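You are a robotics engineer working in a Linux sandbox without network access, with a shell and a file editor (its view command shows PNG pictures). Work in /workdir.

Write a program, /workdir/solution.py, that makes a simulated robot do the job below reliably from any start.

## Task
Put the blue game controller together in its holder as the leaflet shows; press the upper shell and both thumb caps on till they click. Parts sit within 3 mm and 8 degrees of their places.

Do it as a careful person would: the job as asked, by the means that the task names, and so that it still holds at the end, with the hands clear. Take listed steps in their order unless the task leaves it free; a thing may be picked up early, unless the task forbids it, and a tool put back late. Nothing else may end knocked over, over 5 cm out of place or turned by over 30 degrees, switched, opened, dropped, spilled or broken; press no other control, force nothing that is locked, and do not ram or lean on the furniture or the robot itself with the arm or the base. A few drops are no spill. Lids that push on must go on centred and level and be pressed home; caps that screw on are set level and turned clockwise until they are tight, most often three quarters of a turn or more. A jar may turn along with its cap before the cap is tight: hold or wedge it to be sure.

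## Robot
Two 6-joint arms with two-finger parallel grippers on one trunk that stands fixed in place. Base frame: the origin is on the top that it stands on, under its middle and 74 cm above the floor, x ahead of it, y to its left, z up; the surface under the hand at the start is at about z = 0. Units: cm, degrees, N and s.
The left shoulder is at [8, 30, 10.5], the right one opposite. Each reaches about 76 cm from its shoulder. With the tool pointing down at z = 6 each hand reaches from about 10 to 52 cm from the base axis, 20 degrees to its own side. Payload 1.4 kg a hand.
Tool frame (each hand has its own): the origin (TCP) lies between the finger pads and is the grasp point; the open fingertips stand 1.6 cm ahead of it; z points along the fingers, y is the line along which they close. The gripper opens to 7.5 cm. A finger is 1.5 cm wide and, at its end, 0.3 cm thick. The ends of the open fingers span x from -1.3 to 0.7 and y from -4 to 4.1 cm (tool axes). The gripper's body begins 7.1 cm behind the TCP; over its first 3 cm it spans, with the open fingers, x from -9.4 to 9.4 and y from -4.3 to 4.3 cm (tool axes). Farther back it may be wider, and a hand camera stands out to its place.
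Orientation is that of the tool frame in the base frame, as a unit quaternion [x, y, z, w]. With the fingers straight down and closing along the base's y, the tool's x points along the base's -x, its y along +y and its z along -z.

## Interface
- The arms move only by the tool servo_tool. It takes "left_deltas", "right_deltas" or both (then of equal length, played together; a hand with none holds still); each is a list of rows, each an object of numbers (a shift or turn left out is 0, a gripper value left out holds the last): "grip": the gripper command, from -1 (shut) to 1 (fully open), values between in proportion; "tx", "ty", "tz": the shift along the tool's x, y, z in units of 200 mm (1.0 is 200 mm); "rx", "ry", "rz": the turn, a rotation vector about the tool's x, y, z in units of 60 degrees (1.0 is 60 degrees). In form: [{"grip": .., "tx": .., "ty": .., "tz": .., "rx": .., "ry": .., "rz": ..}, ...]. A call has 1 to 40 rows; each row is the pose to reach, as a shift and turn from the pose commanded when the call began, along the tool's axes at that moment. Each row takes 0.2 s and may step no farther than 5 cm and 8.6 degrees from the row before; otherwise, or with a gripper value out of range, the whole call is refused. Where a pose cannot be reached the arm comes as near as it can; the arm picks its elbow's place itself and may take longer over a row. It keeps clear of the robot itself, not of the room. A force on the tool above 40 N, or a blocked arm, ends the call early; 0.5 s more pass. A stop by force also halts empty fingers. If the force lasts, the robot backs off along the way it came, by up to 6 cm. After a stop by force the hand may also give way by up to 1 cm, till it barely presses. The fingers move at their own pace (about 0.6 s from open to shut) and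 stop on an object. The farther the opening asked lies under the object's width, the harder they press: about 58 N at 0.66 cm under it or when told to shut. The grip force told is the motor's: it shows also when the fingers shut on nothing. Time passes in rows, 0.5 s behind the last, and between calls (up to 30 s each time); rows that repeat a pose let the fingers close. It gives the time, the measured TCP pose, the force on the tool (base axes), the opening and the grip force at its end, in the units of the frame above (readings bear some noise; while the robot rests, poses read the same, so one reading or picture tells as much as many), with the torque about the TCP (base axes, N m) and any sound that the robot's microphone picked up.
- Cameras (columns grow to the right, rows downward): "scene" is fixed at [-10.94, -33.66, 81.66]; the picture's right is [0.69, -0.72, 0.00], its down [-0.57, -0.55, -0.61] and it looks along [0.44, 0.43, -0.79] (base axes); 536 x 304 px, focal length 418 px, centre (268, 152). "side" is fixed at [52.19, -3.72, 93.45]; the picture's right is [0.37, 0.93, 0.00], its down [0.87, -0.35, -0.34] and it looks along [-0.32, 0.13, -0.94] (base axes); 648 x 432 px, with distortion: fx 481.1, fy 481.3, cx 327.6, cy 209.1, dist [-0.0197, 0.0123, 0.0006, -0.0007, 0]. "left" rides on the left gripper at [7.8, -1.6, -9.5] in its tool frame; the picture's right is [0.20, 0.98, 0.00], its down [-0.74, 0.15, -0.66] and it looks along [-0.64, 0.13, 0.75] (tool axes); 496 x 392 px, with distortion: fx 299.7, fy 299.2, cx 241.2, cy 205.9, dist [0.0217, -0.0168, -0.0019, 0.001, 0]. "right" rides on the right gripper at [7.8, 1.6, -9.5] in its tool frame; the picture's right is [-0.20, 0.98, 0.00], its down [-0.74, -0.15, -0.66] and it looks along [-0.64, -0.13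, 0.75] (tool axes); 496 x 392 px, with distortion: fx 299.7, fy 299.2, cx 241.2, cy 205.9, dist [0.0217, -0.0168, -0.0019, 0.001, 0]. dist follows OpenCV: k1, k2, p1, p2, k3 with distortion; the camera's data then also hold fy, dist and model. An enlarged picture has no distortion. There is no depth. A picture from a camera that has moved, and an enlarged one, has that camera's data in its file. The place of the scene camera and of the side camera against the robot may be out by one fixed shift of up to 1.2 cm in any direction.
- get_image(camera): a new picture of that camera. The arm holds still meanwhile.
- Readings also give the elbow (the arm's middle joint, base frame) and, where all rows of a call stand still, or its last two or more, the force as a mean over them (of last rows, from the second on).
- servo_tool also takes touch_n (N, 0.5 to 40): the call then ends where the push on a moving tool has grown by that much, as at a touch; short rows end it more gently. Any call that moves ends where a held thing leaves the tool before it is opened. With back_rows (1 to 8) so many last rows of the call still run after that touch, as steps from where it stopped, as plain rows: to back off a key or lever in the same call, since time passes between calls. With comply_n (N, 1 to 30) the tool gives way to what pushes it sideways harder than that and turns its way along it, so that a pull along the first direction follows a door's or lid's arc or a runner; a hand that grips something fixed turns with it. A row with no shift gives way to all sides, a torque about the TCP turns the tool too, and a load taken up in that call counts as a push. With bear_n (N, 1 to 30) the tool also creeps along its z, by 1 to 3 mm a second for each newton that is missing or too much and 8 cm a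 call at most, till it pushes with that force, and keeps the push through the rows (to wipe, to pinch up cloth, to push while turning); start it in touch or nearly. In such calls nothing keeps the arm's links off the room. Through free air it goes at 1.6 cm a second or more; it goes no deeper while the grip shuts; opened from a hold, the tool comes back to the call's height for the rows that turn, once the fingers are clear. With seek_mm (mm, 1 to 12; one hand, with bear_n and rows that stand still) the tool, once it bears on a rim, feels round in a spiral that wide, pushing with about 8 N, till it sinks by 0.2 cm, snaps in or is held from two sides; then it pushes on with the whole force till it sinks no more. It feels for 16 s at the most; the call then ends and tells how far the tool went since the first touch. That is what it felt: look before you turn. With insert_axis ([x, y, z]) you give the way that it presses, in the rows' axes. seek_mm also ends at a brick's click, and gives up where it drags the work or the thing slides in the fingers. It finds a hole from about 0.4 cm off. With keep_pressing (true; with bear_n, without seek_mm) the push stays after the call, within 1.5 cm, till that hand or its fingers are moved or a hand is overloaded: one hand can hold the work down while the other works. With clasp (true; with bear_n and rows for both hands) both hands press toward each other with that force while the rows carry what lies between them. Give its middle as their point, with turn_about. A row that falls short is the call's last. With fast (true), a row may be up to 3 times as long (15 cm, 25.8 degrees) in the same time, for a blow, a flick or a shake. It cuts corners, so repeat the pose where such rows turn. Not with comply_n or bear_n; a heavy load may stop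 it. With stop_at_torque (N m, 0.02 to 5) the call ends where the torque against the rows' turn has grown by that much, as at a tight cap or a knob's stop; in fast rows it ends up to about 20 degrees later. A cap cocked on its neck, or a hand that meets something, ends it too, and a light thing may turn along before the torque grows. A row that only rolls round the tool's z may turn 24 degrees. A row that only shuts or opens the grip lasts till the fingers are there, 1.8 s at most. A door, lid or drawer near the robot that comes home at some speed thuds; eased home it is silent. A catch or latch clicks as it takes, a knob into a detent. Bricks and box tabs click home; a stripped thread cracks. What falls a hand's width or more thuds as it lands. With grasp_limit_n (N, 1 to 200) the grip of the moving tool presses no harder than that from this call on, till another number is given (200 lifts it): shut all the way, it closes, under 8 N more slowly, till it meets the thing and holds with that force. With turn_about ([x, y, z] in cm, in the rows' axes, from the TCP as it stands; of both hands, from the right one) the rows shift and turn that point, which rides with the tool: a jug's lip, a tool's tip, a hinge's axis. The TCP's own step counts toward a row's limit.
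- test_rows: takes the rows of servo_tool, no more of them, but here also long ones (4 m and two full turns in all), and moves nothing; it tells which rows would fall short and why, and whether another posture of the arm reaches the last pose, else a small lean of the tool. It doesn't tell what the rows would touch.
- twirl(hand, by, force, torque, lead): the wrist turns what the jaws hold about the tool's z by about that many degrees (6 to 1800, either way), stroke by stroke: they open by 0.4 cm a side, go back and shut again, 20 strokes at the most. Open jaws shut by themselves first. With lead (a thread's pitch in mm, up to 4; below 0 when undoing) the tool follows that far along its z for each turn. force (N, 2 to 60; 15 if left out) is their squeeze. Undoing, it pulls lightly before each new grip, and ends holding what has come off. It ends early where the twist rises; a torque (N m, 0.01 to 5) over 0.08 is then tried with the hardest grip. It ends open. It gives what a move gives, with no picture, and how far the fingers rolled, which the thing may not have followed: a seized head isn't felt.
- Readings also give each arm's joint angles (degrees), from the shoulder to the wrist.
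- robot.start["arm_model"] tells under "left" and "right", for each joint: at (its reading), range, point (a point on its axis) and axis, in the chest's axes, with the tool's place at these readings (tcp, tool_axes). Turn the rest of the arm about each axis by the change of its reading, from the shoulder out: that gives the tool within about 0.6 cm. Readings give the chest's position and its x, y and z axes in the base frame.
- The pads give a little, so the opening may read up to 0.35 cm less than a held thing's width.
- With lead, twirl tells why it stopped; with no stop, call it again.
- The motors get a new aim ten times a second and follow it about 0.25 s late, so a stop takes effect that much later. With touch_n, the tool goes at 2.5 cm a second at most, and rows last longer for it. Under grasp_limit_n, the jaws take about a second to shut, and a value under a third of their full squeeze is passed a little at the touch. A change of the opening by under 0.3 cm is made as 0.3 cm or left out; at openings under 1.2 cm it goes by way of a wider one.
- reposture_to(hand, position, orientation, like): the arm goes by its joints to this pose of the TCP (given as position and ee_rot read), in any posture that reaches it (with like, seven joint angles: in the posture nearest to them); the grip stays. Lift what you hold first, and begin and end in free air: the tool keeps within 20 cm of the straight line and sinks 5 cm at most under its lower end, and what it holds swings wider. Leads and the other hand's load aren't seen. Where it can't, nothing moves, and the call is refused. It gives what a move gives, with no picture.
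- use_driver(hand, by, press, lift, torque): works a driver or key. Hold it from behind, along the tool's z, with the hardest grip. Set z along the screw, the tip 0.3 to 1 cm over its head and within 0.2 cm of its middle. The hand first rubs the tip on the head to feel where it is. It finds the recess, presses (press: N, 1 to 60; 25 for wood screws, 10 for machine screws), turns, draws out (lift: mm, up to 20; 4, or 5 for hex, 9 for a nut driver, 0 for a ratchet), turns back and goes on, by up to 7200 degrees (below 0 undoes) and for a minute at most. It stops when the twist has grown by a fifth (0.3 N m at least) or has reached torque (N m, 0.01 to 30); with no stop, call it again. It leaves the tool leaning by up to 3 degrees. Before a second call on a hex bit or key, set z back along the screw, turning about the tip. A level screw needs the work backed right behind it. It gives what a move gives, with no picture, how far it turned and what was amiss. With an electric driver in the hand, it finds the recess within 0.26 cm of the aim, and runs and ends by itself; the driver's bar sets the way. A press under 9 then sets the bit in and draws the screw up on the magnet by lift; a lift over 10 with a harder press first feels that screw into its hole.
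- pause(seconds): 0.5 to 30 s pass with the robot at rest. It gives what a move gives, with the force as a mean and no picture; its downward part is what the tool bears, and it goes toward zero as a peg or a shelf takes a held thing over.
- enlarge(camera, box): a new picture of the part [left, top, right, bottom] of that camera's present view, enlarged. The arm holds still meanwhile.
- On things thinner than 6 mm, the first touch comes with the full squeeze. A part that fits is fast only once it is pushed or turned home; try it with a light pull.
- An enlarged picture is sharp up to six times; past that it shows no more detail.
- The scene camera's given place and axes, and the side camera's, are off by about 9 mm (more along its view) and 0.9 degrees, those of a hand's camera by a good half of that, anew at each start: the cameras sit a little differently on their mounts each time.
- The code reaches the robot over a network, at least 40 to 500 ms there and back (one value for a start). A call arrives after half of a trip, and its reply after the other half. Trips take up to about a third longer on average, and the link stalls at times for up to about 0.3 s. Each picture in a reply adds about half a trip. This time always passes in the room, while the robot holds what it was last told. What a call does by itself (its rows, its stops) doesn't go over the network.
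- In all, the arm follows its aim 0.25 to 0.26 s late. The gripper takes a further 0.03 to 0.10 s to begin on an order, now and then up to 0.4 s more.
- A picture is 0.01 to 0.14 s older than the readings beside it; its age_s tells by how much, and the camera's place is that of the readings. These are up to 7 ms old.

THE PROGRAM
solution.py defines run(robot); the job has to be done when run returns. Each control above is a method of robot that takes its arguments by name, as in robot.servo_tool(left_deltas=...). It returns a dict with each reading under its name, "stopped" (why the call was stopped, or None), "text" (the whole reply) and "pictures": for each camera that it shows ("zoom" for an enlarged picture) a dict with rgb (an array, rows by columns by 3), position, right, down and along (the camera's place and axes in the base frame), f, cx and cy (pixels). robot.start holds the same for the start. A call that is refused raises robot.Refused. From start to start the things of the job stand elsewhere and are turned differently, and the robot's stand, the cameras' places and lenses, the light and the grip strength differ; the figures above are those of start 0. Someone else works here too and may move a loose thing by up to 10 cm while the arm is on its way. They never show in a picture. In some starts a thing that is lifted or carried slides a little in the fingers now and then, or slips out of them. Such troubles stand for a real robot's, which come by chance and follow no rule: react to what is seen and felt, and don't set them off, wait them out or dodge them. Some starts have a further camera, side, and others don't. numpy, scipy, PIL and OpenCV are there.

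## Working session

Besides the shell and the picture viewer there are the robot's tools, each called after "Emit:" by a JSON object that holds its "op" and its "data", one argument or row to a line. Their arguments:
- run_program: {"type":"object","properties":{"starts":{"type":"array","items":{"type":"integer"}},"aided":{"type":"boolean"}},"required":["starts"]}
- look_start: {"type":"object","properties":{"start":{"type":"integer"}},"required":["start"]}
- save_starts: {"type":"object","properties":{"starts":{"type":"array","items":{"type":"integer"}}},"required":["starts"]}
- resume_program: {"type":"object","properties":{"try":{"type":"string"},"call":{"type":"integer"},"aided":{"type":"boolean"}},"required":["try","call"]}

Start 0 reads:
clock: 0.0
left_position: [39.43, 29.71, 11.38]
left_ee_rot: [0.001, 1.0, -0.002, -0.018]
left_ft_force: [0.4, -0.7, -0.2]
left_ft_torque: [0.01, -0.01, -0.04]
left_width: 7.5
left_grip_force: 0.1
left_joint angles: [0.4, 25.7, 0.0, 75.9, 80.4, 89.8, 0.3]
left_elbow: [19.49, 29.89, 34.29]
right_position: [39.79, -29.69, 12.04]
right_ee_rot: [0.0, 1.0, 0.002, -0.016]
right_ft_force: [-0.9, 0.5, 0.1]
right_ft_torque: [-0.01, 0.01, 0.0]
right_width: 7.5
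right_grip_force: 0.1
right_joint angles: [0.4, 26.5, 0.0, 73.3, 82.1, 89.8, 0.3]
right_elbow: [19.81, -29.9, 34.1]
chest position: [0.01, -0.0, 10.49]
chest axes: [[1.0, 0.0, 0.0], [0.0, 1.0, 0.0], [0.0, 0.0, 1.0]]
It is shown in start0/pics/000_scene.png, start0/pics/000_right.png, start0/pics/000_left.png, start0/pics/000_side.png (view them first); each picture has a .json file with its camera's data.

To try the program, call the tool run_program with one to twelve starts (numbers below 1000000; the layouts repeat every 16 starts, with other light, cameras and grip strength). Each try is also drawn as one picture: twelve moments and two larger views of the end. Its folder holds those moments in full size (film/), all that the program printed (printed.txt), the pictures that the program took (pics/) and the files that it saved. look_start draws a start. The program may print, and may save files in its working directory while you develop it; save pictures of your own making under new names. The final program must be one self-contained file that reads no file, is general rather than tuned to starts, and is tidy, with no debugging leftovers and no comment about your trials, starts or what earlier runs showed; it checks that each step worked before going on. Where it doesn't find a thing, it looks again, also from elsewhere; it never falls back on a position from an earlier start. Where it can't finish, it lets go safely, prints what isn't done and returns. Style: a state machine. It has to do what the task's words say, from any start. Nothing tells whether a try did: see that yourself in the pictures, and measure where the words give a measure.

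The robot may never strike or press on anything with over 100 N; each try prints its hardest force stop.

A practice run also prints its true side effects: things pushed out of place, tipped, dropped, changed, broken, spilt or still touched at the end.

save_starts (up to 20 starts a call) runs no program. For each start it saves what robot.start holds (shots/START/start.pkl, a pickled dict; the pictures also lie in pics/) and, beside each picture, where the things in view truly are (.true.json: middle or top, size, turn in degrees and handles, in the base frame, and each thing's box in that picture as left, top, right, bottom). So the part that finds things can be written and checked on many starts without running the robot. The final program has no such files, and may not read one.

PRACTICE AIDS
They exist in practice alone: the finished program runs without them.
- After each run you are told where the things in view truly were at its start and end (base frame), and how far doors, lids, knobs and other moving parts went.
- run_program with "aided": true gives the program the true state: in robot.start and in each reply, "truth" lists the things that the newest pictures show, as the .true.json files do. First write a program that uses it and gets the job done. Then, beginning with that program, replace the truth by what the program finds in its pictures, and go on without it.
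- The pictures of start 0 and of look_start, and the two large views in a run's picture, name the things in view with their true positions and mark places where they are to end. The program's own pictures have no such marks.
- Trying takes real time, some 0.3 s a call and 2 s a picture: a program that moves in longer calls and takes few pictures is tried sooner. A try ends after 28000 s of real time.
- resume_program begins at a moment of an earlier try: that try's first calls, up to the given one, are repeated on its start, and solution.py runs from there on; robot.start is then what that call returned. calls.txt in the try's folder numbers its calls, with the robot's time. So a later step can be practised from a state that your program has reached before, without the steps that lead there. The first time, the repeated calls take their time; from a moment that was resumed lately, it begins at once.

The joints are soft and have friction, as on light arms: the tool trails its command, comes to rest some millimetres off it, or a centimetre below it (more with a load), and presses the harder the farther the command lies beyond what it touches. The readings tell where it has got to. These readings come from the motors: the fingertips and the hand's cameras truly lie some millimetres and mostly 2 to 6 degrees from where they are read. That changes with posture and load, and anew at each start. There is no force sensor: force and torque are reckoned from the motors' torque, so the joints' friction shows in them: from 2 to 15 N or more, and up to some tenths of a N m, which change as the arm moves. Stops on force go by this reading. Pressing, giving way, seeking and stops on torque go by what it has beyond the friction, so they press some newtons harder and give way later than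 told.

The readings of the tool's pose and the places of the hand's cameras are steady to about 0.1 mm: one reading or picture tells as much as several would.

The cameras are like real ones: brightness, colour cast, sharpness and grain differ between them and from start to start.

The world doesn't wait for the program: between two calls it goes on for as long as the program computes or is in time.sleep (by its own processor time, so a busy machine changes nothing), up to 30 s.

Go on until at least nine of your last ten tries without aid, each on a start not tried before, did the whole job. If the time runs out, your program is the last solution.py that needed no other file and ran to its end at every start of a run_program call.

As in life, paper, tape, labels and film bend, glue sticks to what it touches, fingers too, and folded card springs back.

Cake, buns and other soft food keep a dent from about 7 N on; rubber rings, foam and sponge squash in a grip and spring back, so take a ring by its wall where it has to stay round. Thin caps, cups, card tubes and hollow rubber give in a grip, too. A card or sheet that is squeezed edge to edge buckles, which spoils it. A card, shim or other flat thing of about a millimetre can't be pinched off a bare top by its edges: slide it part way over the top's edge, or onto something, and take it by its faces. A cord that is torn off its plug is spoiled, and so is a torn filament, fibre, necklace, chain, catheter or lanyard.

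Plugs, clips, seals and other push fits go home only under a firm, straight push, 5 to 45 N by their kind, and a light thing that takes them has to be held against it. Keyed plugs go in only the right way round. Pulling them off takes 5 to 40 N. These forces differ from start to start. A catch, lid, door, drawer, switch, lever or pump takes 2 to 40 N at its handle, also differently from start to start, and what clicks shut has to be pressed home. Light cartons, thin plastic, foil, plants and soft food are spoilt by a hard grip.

```bash
cd /workdir; ls -laR . | head -50; nproc; free -g; python3 -c "import cv2, numpy, scipy; print(cv2.__version__, numpy.__version__, scipy.__version__)"; for f in start0/pics/*.json; do echo $f; cat $f; echo; done
```

```text
.:
total 16
drwxr-xr-x  4 agent agent 4096 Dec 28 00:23 .
drwxr-xr-x 22 root  root  4096 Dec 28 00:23 ..
drwxr-xr-x  2 agent agent 4096 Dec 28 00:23 pics
drwxr-xr-x  3 agent agent 4096 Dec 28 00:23 start0

./pics:
total 8
drwxr-xr-x 2 agent agent 4096 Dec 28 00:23 .
drwxr-xr-x 4 agent agent 4096 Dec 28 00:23 ..

./start0:
total 12
drwxr-xr-x 3 agent agent 4096 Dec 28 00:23 .
drwxr-xr-x 4 agent agent 4096 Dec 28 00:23 ..
drwxr-xr-x 2 agent agent 4096 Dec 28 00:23 pics

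./start0/pics:
total 1204
drwxr-xr-x 2 agent agent   4096 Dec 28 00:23 .
drwxr-xr-x 3 agent agent   4096 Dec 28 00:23 ..
-rw-r--r-- 1 agent agent    271 Jan  1  1970 000_left.json
-rw-r--r-- 1 agent agent 252731 Jan  1  1970 000_left.png
-rw-r--r-- 1 agent agent    276 Jan  1  1970 000_right.json
-rw-r--r-- 1 agent agent 299742 Jan  1  1970 000_right.png
-rw-r--r-- 1 agent agent    195 Jan  1  1970 000_scene.json
-rw-r--r-- 1 agent agent 244722 Jan  1  1970 000_scene.png
-rw-r--r-- 1 agent agent    272 Jan  1  1970 000_side.json
-rw-r--r-- 1 agent agent 404259 Jan  1  1970 000_side.png
2
               total        used        free      shared  buff/cache   available
Mem:               3           0           3           0           0           3
Swap:              0           0           0
4.12.0 2.3.5 1.16.1
start0/pics/000_left.json
{"position": [31.98, 28.12, 21.28], "right": [-0.2007, 0.9796, 0.004], "down": [0.7609, 0.1533, 0.6305], "along": [0.617, 0.1296, -0.7762], "f": 299.7, "cx": 241.2, "cy": 205.9, "fy": 299.2, "dist": [0.0217, -0.0168, -0.0019, 0.001, 0], "model": "radial", "age_s": 0.023}
start0/pics/000_right.json
{"position": [32.34, -28.11, 21.83], "right": [0.2026, 0.9792, -0.0027], "down": [0.7584, -0.1553, 0.6329], "along": [0.6194, -0.1303, -0.7742], "f": 299.7, "cx": 241.2, "cy": 205.9, "fy": 299.2, "dist": [0.0217, -0.0168, -0.0019, 0.001, 0], "model": "radial", "age_s": 0.044}
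start0/pics/000_scene.json
{"position": [-10.94, -33.66, 81.66], "right": [0.6946, -0.7194, 0.0], "down": [-0.5674, -0.5478, -0.6148], "along": [0.4423, 0.427, -0.7887], "f": 417.6, "cx": 268.0, "cy": 152.0, "age_s": 0.05}
start0/pics/000_side.json
{"position": [52.19, -3.72, 93.45], "right": [0.3741, 0.9274, 0.0], "down": [0.871, -0.3513, -0.3433], "along": [-0.3184, 0.1284, -0.9392], "f": 481.1, "cx": 327.6, "cy": 209.1, "fy": 481.3, "dist": [-0.0197, 0.0123, 0.0006, -0.0007, 0], "model": "radial", "age_s": 0.027}
```

View /workdir/start0/pics/000_scene.png

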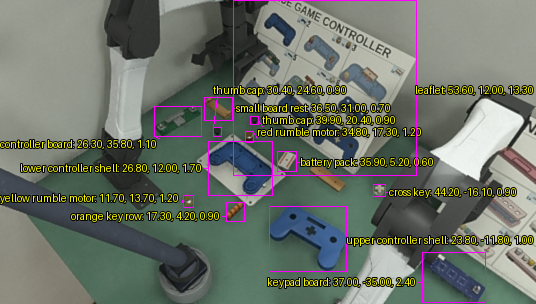

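View /workdir/start0/pics/000_side.png

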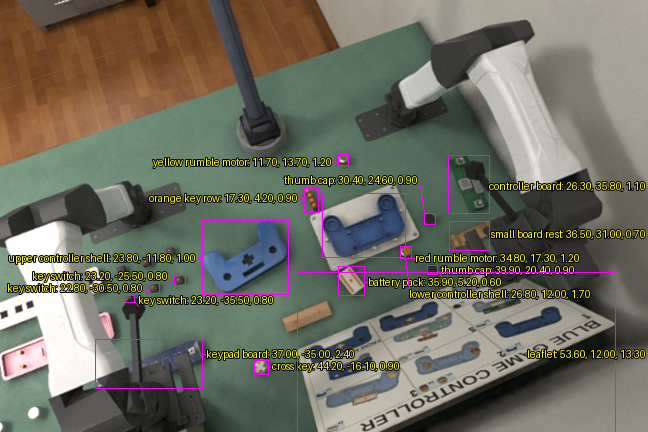

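View /workdir/start0/pics/000_left.png

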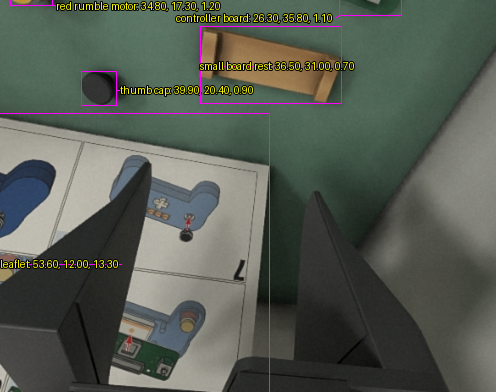

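View /workdir/start0/pics/000_right.png

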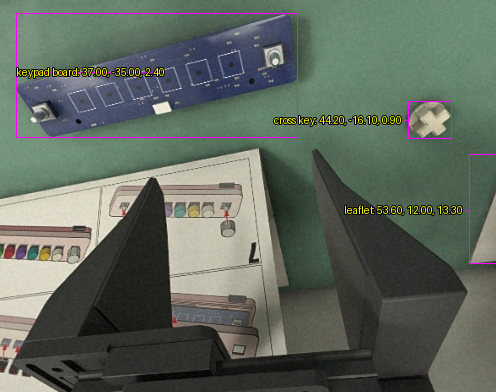

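Emit:
{"op": "save_starts", "data": {
  "starts": [0,1,2,3,4,5,6,7,8,9,10,11,12,13,14,15]
}}

```text
shots/0: start.pkl, pics/000_scene.true.json, pics/000_right.true.json, pics/000_left.true.json, pics/000_side.true.json
shots/1: start.pkl, pics/000_scene.true.json, pics/000_right.true.json, pics/000_left.true.json, pics/000_side.true.json
shots/2: start.pkl, pics/000_scene.true.json, pics/000_right.true.json, pics/000_left.true.json, pics/000_side.true.json
shots/3: start.pkl, pics/000_scene.true.json, pics/000_right.true.json, pics/000_left.true.json, pics/000_side.true.json
shots/4: start.pkl, pics/000_scene.true.json, pics/000_right.true.json, pics/000_left.true.json, pics/000_side.true.json
shots/5: start.pkl, pics/000_scene.true.json, pics/000_right.true.json, pics/000_left.true.json, pics/000_side.true.json
shots/6: start.pkl, pics/000_scene.true.json, pics/000_right.true.json, pics/000_left.true.json, pics/000_side.true.json
shots/7: start.pkl, pics/000_scene.true.json, pics/000_right.true.json, pics/000_left.true.json, pics/000_side.true.json
shots/8: start.pkl, pics/000_scene.true.json, pics/000_right.true.json, pics/000_left.true.json, pics/000_side.true.json
shots/9: start.pkl, pics/000_scene.true.json, pics/000_right.true.json, pics/000_left.true.json, pics/000_side.true.json
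shots/10: start.pkl, pics/000_scene.true.json, pics/000_right.true.json, pics/000_left.true.json, pics/000_side.true.json
shots/11: start.pkl, pics/000_scene.true.json, pics/000_right.true.json, pics/000_left.true.json, pics/000_side.true.json
shots/12: start.pkl, pics/000_scene.true.json, pics/000_right.true.json, pics/000_left.true.json, pics/000_side.true.json
shots/13: start.pkl, pics/000_scene.true.json, pics/000_right.true.json, pics/000_left.true.json, pics/000_side.true.json
shots/14: start.pkl, pics/000_scene.true.json, pics/000_right.true.json, pics/000_left.true.json, pics/000_side.true.json
shots/15: start.pkl, pics/000_scene.true.json, pics/000_right.true.json, pics/000_left.true.json, pics/000_side.true.json
```

```bash
cd /workdir; ls -R shots/0 shots/1; cat shots/0/pics/000_scene.true.json; echo; cat shots/0/pics/000_side.true.json; python3 -c "
import pickle
d=pickle.load(open('shots/0/start.pkl','rb'))
for k,v in d.items():
    if k=='pictures':
        for c,p in v.items(): print(c,{a:(b if a!='rgb' else b.shape) for a,b in p.items()})
    else: print(k,':',v)
"
```

```text
shots/0:
pics
start.pkl

shots/0/pics:
000_left.json
000_left.png
000_left.true.json
000_right.json
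000_right.png
000_right.true.json
000_scene.json
000_scene.png
000_scene.true.json
000_side.json
000_side.png
000_side.true.json

shots/1:
pics
start.pkl

shots/1/pics:
000_left.json
000_left.png
000_left.true.json
000_right.json
000_right.png
000_right.true.json
000_scene.json
000_scene.png
000_scene.true.json
000_side.json
000_side.png
000_side.true.json
{"time_s": 0.0, "things": [{"name": "red rumble motor", "centre": [34.8, 17.3, 1.2], "size": [2.0, 2.0, 2.3], "yaw": -2.0, "tilt": 0, "foot_top_z": [0.0, 2.3], "box": [245, 131, 253, 142]}, {"name": "yellow rumble motor", "centre": [11.7, 13.7, 1.2], "size": [2.0, 2.0, 2.3], "yaw": -55.0, "tilt": 0, "foot_top_z": [0.0, 2.3], "box": [183, 195, 193, 207]}, {"name": "battery pack", "centre": [35.9, 5.2, 0.6], "size": [4.8, 3.0, 1.1], "yaw": -165.0, "tilt": 0, "foot_top_z": [0.0, 1.1], "box": [277, 151, 296, 171]}, {"name": "controller board", "centre": [26.3, 35.8, 1.1], "size": [12.4, 4.4, 2.1], "yaw": -5.0, "tilt": 0, "foot_top_z": [0.0, 2.1], "box": [154, 106, 201, 136]}, {"name": "cross key", "centre": [44.2, -16.1, 0.9], "size": [2.5, 2.5, 1.7], "yaw": -142.0, "tilt": 0, "foot_top_z": [0.0, 1.7], "box": [373, 184, 385, 196]}, {"name": "orange key row", "centre": [17.3, 4.2, 0.9], "size": [5.0, 0.9, 1.7], "yaw": 3.0, "tilt": 0, "foot_top_z": [0.0, 1.7], "box": [226, 202, 244, 221]}, {"name": "upper controller shell", "centre": [23.8, -11.8, 1.0], "size": [15.9, 9.1, 1.9], "yaw": -80.0, "tilt": 0, "foot_top_z": [0.0, 1.9], "box": [269, 206, 346, 271]}, {"name": "thumb cap", "centre": [39.9, 20.4, 0.9], "size": [2.0, 2.0, 1.7], "yaw": -136.0, "tilt": 0, "foot_top_z": [0.0, 1.7], "box": [250, 116, 258, 124]}, {"name": "thumb cap", "centre": [30.4, 24.6, 0.9], "size": [2.0, 2.0, 1.7], "yaw": -95.0, "tilt": 0, "foot_top_z":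 [0.0, 1.7], "box": [213, 127, 221, 136]}, {"name": "small board rest", "centre": [36.5, 31.0, 0.7], "size": [8.6, 2.6, 1.4], "yaw": -90.0, "tilt": 0, "foot_top_z": [0.0, 1.4], "box": [204, 97, 232, 120]}, {"name": "keypad board", "centre": [37.0, -35.0, 2.4], "size": [19.2, 4.0, 2.0], "yaw": -90.0, "tilt": 0, "foot_top_z": [1.4, 3.4], "box": [422, 252, 485, 302]}, {"name": "key switch", "centre": [22.8, -30.5, 0.8], "size": [1.6, 1.6, 1.5], "yaw": -90.0, "tilt": 0, "foot_top_z": [0.0, 1.5]}, {"name": "key switch", "centre": [23.2, -25.5, 0.8], "size": [1.6, 1.6, 1.5], "yaw": -90.0, "tilt": 0, "foot_top_z": [0.0, 1.5]}, {"name": "key switch", "centre": [23.2, -35.5, 0.8], "size": [1.6, 1.6, 1.5], "yaw": -90.0, "tilt": 0, "foot_top_z": [0.0, 1.5]}, {"name": "leaflet", "centre": [53.6, 12.0, 13.3], "size": [42.0, 19.3, 26.5], "yaw": -90.0, "tilt": 0, "foot_top_z": [0.0, 26.5], "box": [233, 0, 416, 175]}, {"name": "lower controller shell", "centre": [26.8, 12.0, 1.7], "size": [15.9, 9.1, 2.1], "yaw": -90.0, "tilt": 0, "foot_top_z": [0.6, 2.7], "box": [208, 141, 272, 195]}]}
{"time_s": 0.0, "things": [{"name": "red rumble motor", "centre": [34.8, 17.3, 1.2], "size": [2.0, 2.0, 2.3], "yaw": -2.0, "tilt": 0, "foot_top_z": [0.0, 2.3], "box": [400, 246, 411, 258]}, {"name": "yellow rumble motor", "centre": [11.7, 13.7, 1.2], "size": [2.0, 2.0, 2.3], "yaw": -55.0, "tilt": 0, "foot_top_z": [0.0, 2.3], "box": [338, 154, 348, 165]}, {"name": "battery pack", "centre": [35.9, 5.2, 0.6], "size": [4.8, 3.0, 1.1], "yaw": -165.0, "tilt": 0, "foot_top_z": [0.0, 1.1], "box": [338, 266, 364, 295]}, {"name": "controller board", "centre": [26.3, 35.8, 1.1], "size": [12.4, 4.4, 2.1], "yaw": -5.0, "tilt": 0, "foot_top_z": [0.0, 2.1], "box": [448, 155, 489, 213]}, {"name": "cross key", "centre":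 [44.2, -16.1, 0.9], "size": [2.5, 2.5, 1.7], "yaw": -142.0, "tilt": 0, "foot_top_z": [0.0, 1.7], "box": [254, 360, 268, 374]}, {"name": "orange key row", "centre": [17.3, 4.2, 0.9], "size": [5.0, 0.9, 1.7], "yaw": 3.0, "tilt": 0, "foot_top_z": [0.0, 1.7], "box": [304, 188, 318, 212]}, {"name": "upper controller shell", "centre": [23.8, -11.8, 1.0], "size": [15.9, 9.1, 1.9], "yaw": -80.0, "tilt": 0, "foot_top_z": [0.0, 1.9], "box": [202, 220, 288, 294]}, {"name": "thumb cap", "centre": [39.9, 20.4, 0.9], "size": [2.0, 2.0, 1.7], "yaw": -136.0, "tilt": 0, "foot_top_z": [0.0, 1.7], "box": [427, 265, 437, 274]}, {"name": "thumb cap", "centre": [30.4, 24.6, 0.9], "size": [2.0, 2.0, 1.7], "yaw": -95.0, "tilt": 0, "foot_top_z": [0.0, 1.7], "box": [424, 213, 435, 224]}, {"name": "small board rest", "centre": [36.5, 31.0, 0.7], "size": [8.6, 2.6, 1.4], "yaw": -90.0, "tilt": 0, "foot_top_z": [0.0, 1.4], "box": [449, 221, 489, 250]}, {"name": "keypad board", "centre": [37.0, -35.0, 2.4], "size": [19.2, 4.0, 2.0], "yaw": -90.0, "tilt": 0, "foot_top_z": [1.4, 3.4], "box": [95, 339, 202, 388]}, {"name": "key switch", "centre": [22.8, -30.5, 0.8], "size": [1.6, 1.6, 1.5], "yaw": -90.0, "tilt": 0, "foot_top_z": [0.0, 1.5], "box": [149, 283, 159, 293]}, {"name": "key switch", "centre": [23.2, -25.5, 0.8], "size": [1.6, 1.6, 1.5], "yaw": -90.0, "tilt": 0, "foot_top_z": [0.0, 1.5], "box": [174, 275, 185, 285]}, {"name": "key switch", "centre": [23.2, -35.5, 0.8], "size": [1.6, 1.6, 1.5], "yaw": -90.0, "tilt": 0, "foot_top_z": [0.0, 1.5], "box": [125, 295, 134, 302]}, {"name": "leaflet", "centre": [53.6, 12.0, 13.3], "size": [42.0, 19.3, 26.5], "yaw": -90.0, "tilt": 0, "foot_top_z": [0.0, 26.5], "box": [297, 272, 615, 434]}, {"name": "lower controller shell", "centre": [26.8, 12.0, 1.7], "size":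 [15.9, 9.1, 2.1], "yaw": -90.0, "tilt": 0, "foot_top_z": [0.6, 2.7], "box": [322, 193, 405, 257]}]}stopped : None
text : clock: 0.0
left_position: [39.43, 29.71, 11.38]
left_ee_rot: [0.001, 1.0, -0.002, -0.018]
left_ft_force: [0.4, -0.7, -0.2]
left_ft_torque: [0.01, -0.01, -0.04]
left_width: 7.5
left_grip_force: 0.1
left_joint angles: [0.4, 25.7, 0.0, 75.9, 80.4, 89.8, 0.3]
left_elbow: [19.49, 29.89, 34.29]
right_position: [39.79, -29.69, 12.04]
right_ee_rot: [0.0, 1.0, 0.002, -0.016]
right_ft_force: [-0.9, 0.5, 0.1]
right_ft_torque: [-0.01, 0.01, 0.0]
right_width: 7.5
right_grip_force: 0.1
right_joint angles: [0.4, 26.5, 0.0, 73.3, 82.1, 89.8, 0.3]
right_elbow: [19.81, -29.9, 34.1]
chest position: [0.01, -0.0, 10.49]
chest axes: [[1.0, 0.0, 0.0], [0.0, 1.0, 0.0], [0.0, 0.0, 1.0]]
clock : 0.0
left_position : [39.43, 29.71, 11.38]
left_ee_rot : [0.001, 1.0, -0.002, -0.018]
left_ft_force : [0.4, -0.7, -0.2]
left_ft_torque : [0.01, -0.01, -0.04]
left_width : 7.5
left_grip_force : 0.1
left_joint angles : [0.4, 25.7, 0.0, 75.9, 80.4, 89.8, 0.3]
left_elbow : [19.49, 29.89, 34.29]
right_position : [39.79, -29.69, 12.04]
right_ee_rot : [0.0, 1.0, 0.002, -0.016]
right_ft_force : [-0.9, 0.5, 0.1]
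right_ft_torque : [-0.01, 0.01, 0.0]
right_width : 7.5
right_grip_force : 0.1
right_joint angles : [0.4, 26.5, 0.0, 73.3, 82.1, 89.8, 0.3]
right_elbow : [19.81, -29.9, 34.1]
chest position : [0.01, -0.0, 10.49]
chest axes : [[1.0, 0.0, 0.0], [0.0, 1.0, 0.0], [0.0, 0.0, 1.0]]
scene {'position': array([-10.94, -33.66,  81.66]), 'right': array([ 0.6946, -0.7194,  0.    ]), 'down': array([-0.5674, -0.5478, -0.6148]), 'along': array([ 0.4423,  0.427 , -0.7887]), 'f': 417.6, 'cx': 268.0, 'cy': 152.0, 'age_s': 0.05, 'rgb': (304, 536, 3)}
right {'position': array([ 32.34, -28.11,  21.83]), 'right': array([ 0.2026,  0.9792, -0.0027]), 'down': array([ 0.7584, -0.1553,  0.6329]), 'along': array([ 0.6194, -0.1303, -0.7742]), 'f': 299.7, 'cx': 241.2, 'cy': 205.9, 'fy': 299.2, 'dist': array([ 0.0217, -0.0168, -0.0019,  0.001 ,  0.    ]), 'model': 'radial', 'age_s': 0.044, 'rgb': (392, 496, 3)}
left {'position': array([31.98, 28.12, 21.28]), 'right': array([-0.2007,  0.9796,  0.004 ]), 'down': array([0.7609, 0.1533, 0.6305]), 'along': array([ 0.617 ,  0.1296, -0.7762]), 'f': 299.7, 'cx': 241.2, 'cy': 205.9, 'fy': 299.2, 'dist': array([ 0.0217, -0.0168, -0.0019,  0.001 ,  0.    ]), 'model': 'radial', 'age_s': 0.023, 'rgb': (392, 496, 3)}
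side {'position': array([52.19, -3.72, 93.45]), 'right': array([0.3741, 0.9274, 0.    ]), 'down': array([ 0.871 , -0.3513, -0.3433]), 'along': array([-0.3184,  0.1284, -0.9392]), 'f': 481.1, 'cx': 327.6, 'cy': 209.1, 'fy': 481.3, 'dist': array([-0.0197,  0.0123,  0.0006, -0.0007,  0.    ]), 'model': 'radial', 'age_s': 0.027, 'rgb': (432, 648, 3)}
arm_model : {'left': {'at': [0.4, 25.71, 0.0, 75.87, 80.38, 89.8, 0.3], 'range': [[-148.0, 173.0], [-88.0, 118.0], [0.0, 0.0], [2.0, 175.0], [-88.0, 88.0], [2.0, 178.0], [-118.0, 118.0]], 'point': [[6.0, 30.0, -4.09], [8.0, 29.98, 0.0], [8.0, 29.98, 0.0], [19.45, 29.9, 23.79], [44.66, 29.73, 24.75], [48.35, 29.71, 17.22], [44.28, 29.72, 13.82]], 'axis': [[0.0, 0.0, -1.0], [0.0069, 1.0, 0.0], [0.0, 0.0, 0.0], [0.0069, 1.0, 0.0], [0.0069, 1.0, 0.0], [0.9994, -0.0069, -0.0343], [0.0343, 0.0032, 0.9994]], 'slides': [False, False, False, False, False, False, False], 'tcp': [39.44, 29.69, 0.88], 'tool_axes': [[-0.9994, 0.0017, 0.0343], [0.0016, 1.0, -0.0033], [-0.0343, -0.0032, -0.9994]]}, 'right': {'at': [0.37, 26.49, 0.0, 73.27, 82.06, 89.79, 0.34], 'range': [[-148.0, 173.0], [-88.0, 118.0], [0.0, 0.0], [2.0, 175.0], [-88.0, 88.0], [2.0, 178.0], [-118.0, 118.0]], 'point': [[6.0, -30.0, -4.09], [8.0, -29.98, 0.0], [8.0, -29.98, 0.0], [19.77, -29.91, 23.63], [44.94, -29.75, 25.4], [48.65, -29.72, 17.87], [44.59, -29.74, 14.47]], 'axis': [[0.0, 0.0, 1.0], [-0.0064, 1.0, 0.0], [0.0, 0.0, 0.0], [-0.0064, 1.0, 0.0], [-0.0064, 1.0, 0.0], [-0.9995, -0.0064, 0.0317], [-0.0317, 0.0035, -0.9995]], 'slides': [False, False, False, False, False, False, False], 'tcp': [39.78, -29.69, 1.52], 'tool_axes': [[-0.9995, -0.0006, 0.0317], [-0.0005, 1.0, 0.0036], [-0.0317, 0.0035, -0.9995]]}}
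```

```bash
cd /workdir; cat > tools_montage.py <<'E'
import pickle, numpy as np, cv2
ims=[]
for s in range(16):
    d=pickle.load(open(f'shots/{s}/start.pkl','rb'))
    print(s, list(d['pictures'].keys()), d['left_position'], d['right_position'])
    for c,p in d['pictures'].items():
        print('   ',c,p['rgb'].shape,np.round(p['position'],1),np.round(p['along'],2),p['f'],p['cx'],p['cy'], p.get('dist'))
    im=d['pictures']['scene']['rgb']
    im=cv2.resize(im,(536,304))
    cv2.putText(im,str(s),(5,20),0,0.7,(255,0,0),2)
    ims.append(im)
for k in range(2):
    m=np.vstack([np.hstack(ims[k*8+i*2:k*8+i*2+2]) for i in range(4)])
    cv2.imwrite(f'/tmp/m{k}.png',m[...,::-1])
E
python3 tools_montage.py
```

```text
0 ['scene', 'right', 'left', 'side'] [39.43, 29.71, 11.38] [39.79, -29.69, 12.04]
    scene (304, 536, 3) [-10.9 -33.7  81.7] [ 0.44  0.43 -0.79] 417.6 268.0 152.0 None
    right (392, 496, 3) [ 32.3 -28.1  21.8] [ 0.62 -0.13 -0.77] 299.7 241.2 205.9 [ 0.0217 -0.0168 -0.0019  0.001   0.    ]
    left (392, 496, 3) [32.  28.1 21.3] [ 0.62  0.13 -0.78] 299.7 241.2 205.9 [ 0.0217 -0.0168 -0.0019  0.001   0.    ]
    side (432, 648, 3) [52.2 -3.7 93.4] [-0.32  0.13 -0.94] 481.1 327.6 209.1 [-0.0197  0.0123  0.0006 -0.0007  0.    ]
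1 ['scene', 'right', 'left', 'side'] [39.84, 29.73, 11.85] [39.83, -29.69, 12.05]
    scene (304, 536, 3) [ -9.2 -37.8  82.1] [ 0.35  0.6  -0.72] 417.6 268.0 152.0 None
    right (392, 496, 3) [ 32.3 -28.1  21.8] [ 0.62 -0.13 -0.77] 299.7 241.2 205.9 [ 0.0217 -0.0168 -0.0019  0.001   0.    ]
    left (392, 496, 3) [32.2 28.1 21.6] [ 0.63  0.13 -0.76] 299.7 241.2 205.9 [ 0.0217 -0.0168 -0.0019  0.001   0.    ]
    side (432, 648, 3) [-7.  20.  99.5] [ 0.34 -0.07 -0.94] 532.4 327.6 209.1 [-0.0197  0.0123  0.0006 -0.0007  0.    ]
2 ['scene', 'right', 'left', 'side'] [39.61, 29.64, 11.18] [39.82, -29.68, 11.89]
    scene (304, 536, 3) [-28.8 -38.9  74.7] [ 0.52  0.53 -0.66] 417.6 268.0 152.0 None
    right (392, 496, 3) [ 32.3 -28.1  21.7] [ 0.62 -0.13 -0.77] 299.7 241.2 205.9 [ 0.0217 -0.0168 -0.0019  0.001   0.    ]
    left (392, 496, 3) [32.1 28.1 21. ] [ 0.62  0.13 -0.77] 299.7 241.2 205.9 [ 0.0217 -0.0168 -0.0019  0.001   0.    ]
    side (432, 648, 3) [-16.4 -18.7 130.9] [ 0.33  0.24 -0.91] 578.0 327.6 209.1 [-0.0197  0.0123  0.0006 -0.0007  0.    ]
3 ['scene', 'right', 'left', 'side'] [39.48, 29.72, 11.42] [39.74, -29.7, 12.07]
    scene (304, 536, 3) [ 39.5 -40.8  87.9] [-0.12  0.57 -0.82] 372.5 268.0 152.0 None
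    right (392, 496, 3) [ 32.3 -28.1  21.8] [ 0.62 -0.13 -0.77] 299.7 241.2 205.9 [ 0.0217 -0.0168 -0.0019  0.001   0.    ]
    left (392, 496, 3) [32.  28.1 21.3] [ 0.62  0.13 -0.78] 299.7 241.2 205.9 [ 0.0217 -0.0168 -0.0019  0.001   0.    ]
    side (432, 648, 3) [-24.4 -56.1  49. ] [ 0.59  0.73 -0.35] 548.1 327.6 209.1 [-0.0197  0.0123  0.0006 -0.0007  0.    ]
4 ['scene', 'right', 'left', 'side'] [39.46, 29.65, 11.39] [39.75, -29.72, 12.04]
    scene (304, 536, 3) [ -1.4 -43.7  80.8] [ 0.29  0.64 -0.71] 417.6 268.0 152.0 None
    right (392, 496, 3) [ 32.2 -28.1  21.8] [ 0.62 -0.13 -0.77] 299.7 241.2 205.9 [ 0.0217 -0.0168 -0.0019  0.001   0.    ]
    left (392, 496, 3) [32.  28.1 21.2] [ 0.62  0.13 -0.78] 299.7 241.2 205.9 [ 0.0217 -0.0168 -0.0019  0.001   0.    ]
    side (432, 648, 3) [ 46.  -62.5 112.7] [-0.16  0.6  -0.78] 578.0 327.6 209.1 [-0.0197  0.0123  0.0006 -0.0007  0.    ]
5 ['scene', 'right', 'left', 'side'] [39.69, 29.64, 10.59] [39.8, -29.68, 11.87]
    scene (304, 536, 3) [  2.7 -40.3  89.8] [ 0.24  0.53 -0.81] 417.6 268.0 152.0 None
    right (392, 496, 3) [ 32.3 -28.1  21.7] [ 0.62 -0.13 -0.77] 299.7 241.2 205.9 [ 0.0217 -0.0168 -0.0019  0.001   0.    ]
    left (392, 496, 3) [32.1 28.1 20.4] [ 0.63  0.13 -0.77] 299.7 241.2 205.9 [ 0.0217 -0.0168 -0.0019  0.001   0.    ]
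    side (432, 648, 3) [ 44.9  29.7 101.3] [-0.14 -0.22 -0.97] 468.5 327.6 209.1 [-0.0197  0.0123  0.0006 -0.0007  0.    ]
6 ['scene', 'right', 'left', 'side'] [39.57, 29.71, 11.4] [39.76, -29.71, 12.11]
    scene (304, 536, 3) [-22.6 -44.3  75.8] [ 0.5   0.58 -0.64] 417.6 268.0 152.0 None
    right (392, 496, 3) [ 32.2 -28.1  21.9] [ 0.62 -0.13 -0.77] 299.7 241.2 205.9 [ 0.0217 -0.0168 -0.0019  0.001   0.    ]
    left (392, 496, 3) [32.1 28.2 21.2] [ 0.62  0.13 -0.77] 299.7 241.2 205.9 [ 0.0217 -0.0168 -0.0019  0.001   0.    ]
    side (432, 648, 3) [-55.5 -78.1 134.7] [ 0.51  0.5  -0.7 ] 578.0 327.6 209.1 [-0.0197  0.0123  0.0006 -0.0007  0.    ]
7 ['scene', 'right', 'left', 'side'] [39.72, 29.74, 11.18] [39.78, -29.66, 11.91]
    scene (304, 536, 3) [-21.8 -53.9  58.2] [ 0.51  0.71 -0.49] 417.6 268.0 152.0 None
    right (392, 496, 3) [ 32.3 -28.1  21.7] [ 0.62 -0.13 -0.77] 299.7 241.2 205.9 [ 0.0217 -0.0168 -0.0019  0.001   0.    ]
    left (392, 496, 3) [32.2 28.1 21. ] [ 0.63  0.13 -0.77] 299.7 241.2 205.9 [ 0.0217 -0.0168 -0.0019  0.001   0.    ]
    side (432, 648, 3) [ 11.3  -5.9 100.6] [ 0.1   0.19 -0.98] 537.9 327.6 209.1 [-0.0197  0.0123  0.0006 -0.0007  0.    ]
8 ['scene', 'right', 'left', 'side'] [39.81, 29.65, 11.37] [39.71, -29.68, 12.1]
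    scene (304, 536, 3) [ -3.1 -48.2  80.5] [ 0.37  0.57 -0.73] 417.6 268.0 152.0 None
    right (392, 496, 3) [ 32.2 -28.1  21.9] [ 0.62 -0.13 -0.77] 299.7 241.2 205.9 [ 0.0217 -0.0168 -0.0019  0.001   0.    ]
    left (392, 496, 3) [32.2 28.1 21.1] [ 0.63  0.13 -0.77] 299.7 241.2 205.9 [ 0.0217 -0.0168 -0.0019  0.001   0.    ]
    side (432, 648, 3) [ 46.9 -71.6 106.6] [-0.19  0.62 -0.76] 578.0 327.6 209.1 [-0.0197  0.0123  0.0006 -0.0007  0.    ]
9 ['scene', 'right', 'left', 'side'] [39.41, 29.71, 11.31] [39.83, -29.71, 11.9]
    scene (304, 536, 3) [  6.2 -44.4  77.6] [ 0.31  0.64 -0.7 ] 417.6 268.0 152.0 None
    right (392, 496, 3) [ 32.3 -28.   21.7] [ 0.62 -0.13 -0.77] 299.7 241.2 205.9 [ 0.0217 -0.0168 -0.0019  0.001   0.    ]
    left (392, 496, 3) [32.  28.1 21.2] [ 0.62  0.13 -0.78] 299.7 241.2 205.9 [ 0.0217 -0.0168 -0.0019  0.001   0.    ]
    side (432, 648, 3) [61.2 -1.  92.5] [-0.34  0.17 -0.93] 534.7 327.6 209.1 [-0.0197  0.0123  0.0006 -0.0007  0.    ]
10 ['scene', 'right', 'left', 'side'] [39.65, 29.71, 11.14] [39.8, -29.65, 11.93]
    scene (304, 536, 3) [ -4.9 -47.3  82.8] [ 0.31  0.59 -0.74] 417.6 268.0 152.0 None
    right (392, 496, 3) [ 32.3 -28.1  21.7] [ 0.62 -0.13 -0.77] 299.7 241.2 205.9 [ 0.0217 -0.0168 -0.0019  0.001   0.    ]
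    left (392, 496, 3) [32.1 28.1 21. ] [ 0.62  0.13 -0.77] 299.7 241.2 205.9 [ 0.0217 -0.0168 -0.0019  0.001   0.    ]
    side (432, 648, 3) [ 33.4  15.4 108. ] [-0.05 -0.04 -1.  ] 410.5 327.6 209.1 [-0.0197  0.0123  0.0006 -0.0007  0.    ]
11 ['scene', 'right', 'left', 'side'] [18.7, 62.71, 11.3] [39.8, -29.74, 12.06]
    scene (304, 536, 3) [-23.4 -45.6 123.2] [ 0.3   0.59 -0.75] 417.6 268.0 152.0 None
    right (392, 496, 3) [ 32.3 -28.1  21.8] [ 0.62 -0.13 -0.77] 299.7 241.2 205.9 [ 0.0217 -0.0168 -0.0019  0.001   0.    ]
    left (392, 496, 3) [11.  61.  20.9] [ 0.64  0.14 -0.75] 299.7 241.2 205.9 [ 0.0217 -0.0168 -0.0019  0.001   0.    ]
    side (432, 648, 3) [ 32.5 -36.6  95.4] [-0.07  0.65 -0.76] 578.0 327.6 209.1 [-0.0197  0.0123  0.0006 -0.0007  0.    ]
12 ['scene', 'right', 'left', 'side'] [39.88, 29.76, 11.19] [39.82, -29.74, 12.04]
    scene (304, 536, 3) [ -7.4 -37.5  82.4] [ 0.38  0.52 -0.77] 417.6 268.0 152.0 None
    right (392, 496, 3) [ 32.4 -28.1  21.8] [ 0.62 -0.13 -0.77] 299.7 241.2 205.9 [ 0.0217 -0.0168 -0.0019  0.001   0.    ]
    left (392, 496, 3) [32.3 28.1 20.9] [ 0.63  0.13 -0.76] 299.7 241.2 205.9 [ 0.0217 -0.0168 -0.0019  0.001   0.    ]
    side (432, 648, 3) [ 62.  -58.7 109.5] [-0.31  0.55 -0.77] 578.0 327.6 209.1 [-0.0197  0.0123  0.0006 -0.0007  0.    ]
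13 ['scene', 'right', 'left', 'side'] [39.7, 29.69, 12.66] [39.9, -29.68, 12.65]
    scene (304, 536, 3) [ -5.3 -55.6  67.2] [ 0.34  0.74 -0.58] 417.6 268.0 152.0 None
    right (392, 496, 3) [ 32.3 -28.1  22.4] [ 0.63 -0.13 -0.77] 299.7 241.2 205.9 [ 0.0217 -0.0168 -0.0019  0.001   0.    ]
    left (392, 496, 3) [32.1 28.1 22.5] [ 0.62  0.13 -0.77] 299.7 241.2 205.9 [ 0.0217 -0.0168 -0.0019  0.001   0.    ]
    side (432, 648, 3) [ 39.1  30.8 136.4] [-0.12 -0.05 -0.99] 578.0 327.6 209.1 [-0.0197  0.0123  0.0006 -0.0007  0.    ]
14 ['scene', 'right', 'left', 'side'] [39.68, 29.68, 11.39] [39.73, -29.69, 12.1]
    scene (304, 536, 3) [-26.5 -55.8  63.4] [ 0.56  0.67 -0.49] 417.6 268.0 152.0 None
    right (392, 496, 3) [ 32.3 -28.1  21.9] [ 0.62 -0.13 -0.77] 299.7 241.2 205.9 [ 0.0217 -0.0168 -0.0019  0.001   0.    ]
    left (392, 496, 3) [32.1 28.1 21.2] [ 0.62  0.13 -0.77] 299.7 241.2 205.9 [ 0.0217 -0.0168 -0.0019  0.001   0.    ]
    side (432, 648, 3) [ 15.8 -11.1 105. ] [ 0.05  0.17 -0.98] 553.4 327.6 209.1 [-0.0197  0.0123  0.0006 -0.0007  0.    ]
15 ['scene', 'right', 'left', 'side'] [39.75, 29.72, 11.19] [39.72, -29.68, 12.1]
    scene (304, 536, 3) [ 29.2  28.3 107.6] [-0.   -0.19 -0.98] 341.9 268.0 152.0 None
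    right (392, 496, 3) [ 32.2 -28.1  21.9] [ 0.62 -0.13 -0.77] 299.7 241.2 205.9 [ 0.0217 -0.0168 -0.0019  0.001   0.    ]
    left (392, 496, 3) [32.2 28.1 20.9] [ 0.63  0.13 -0.77] 299.7 241.2 205.9 [ 0.0217 -0.0168 -0.0019  0.001   0.    ]
    side (432, 648, 3) [-51.4 -90.2  44.5] [ 0.66  0.71 -0.23] 578.0 327.6 209.1 [-0.0197  0.0123  0.0006 -0.0007  0.    ]
```

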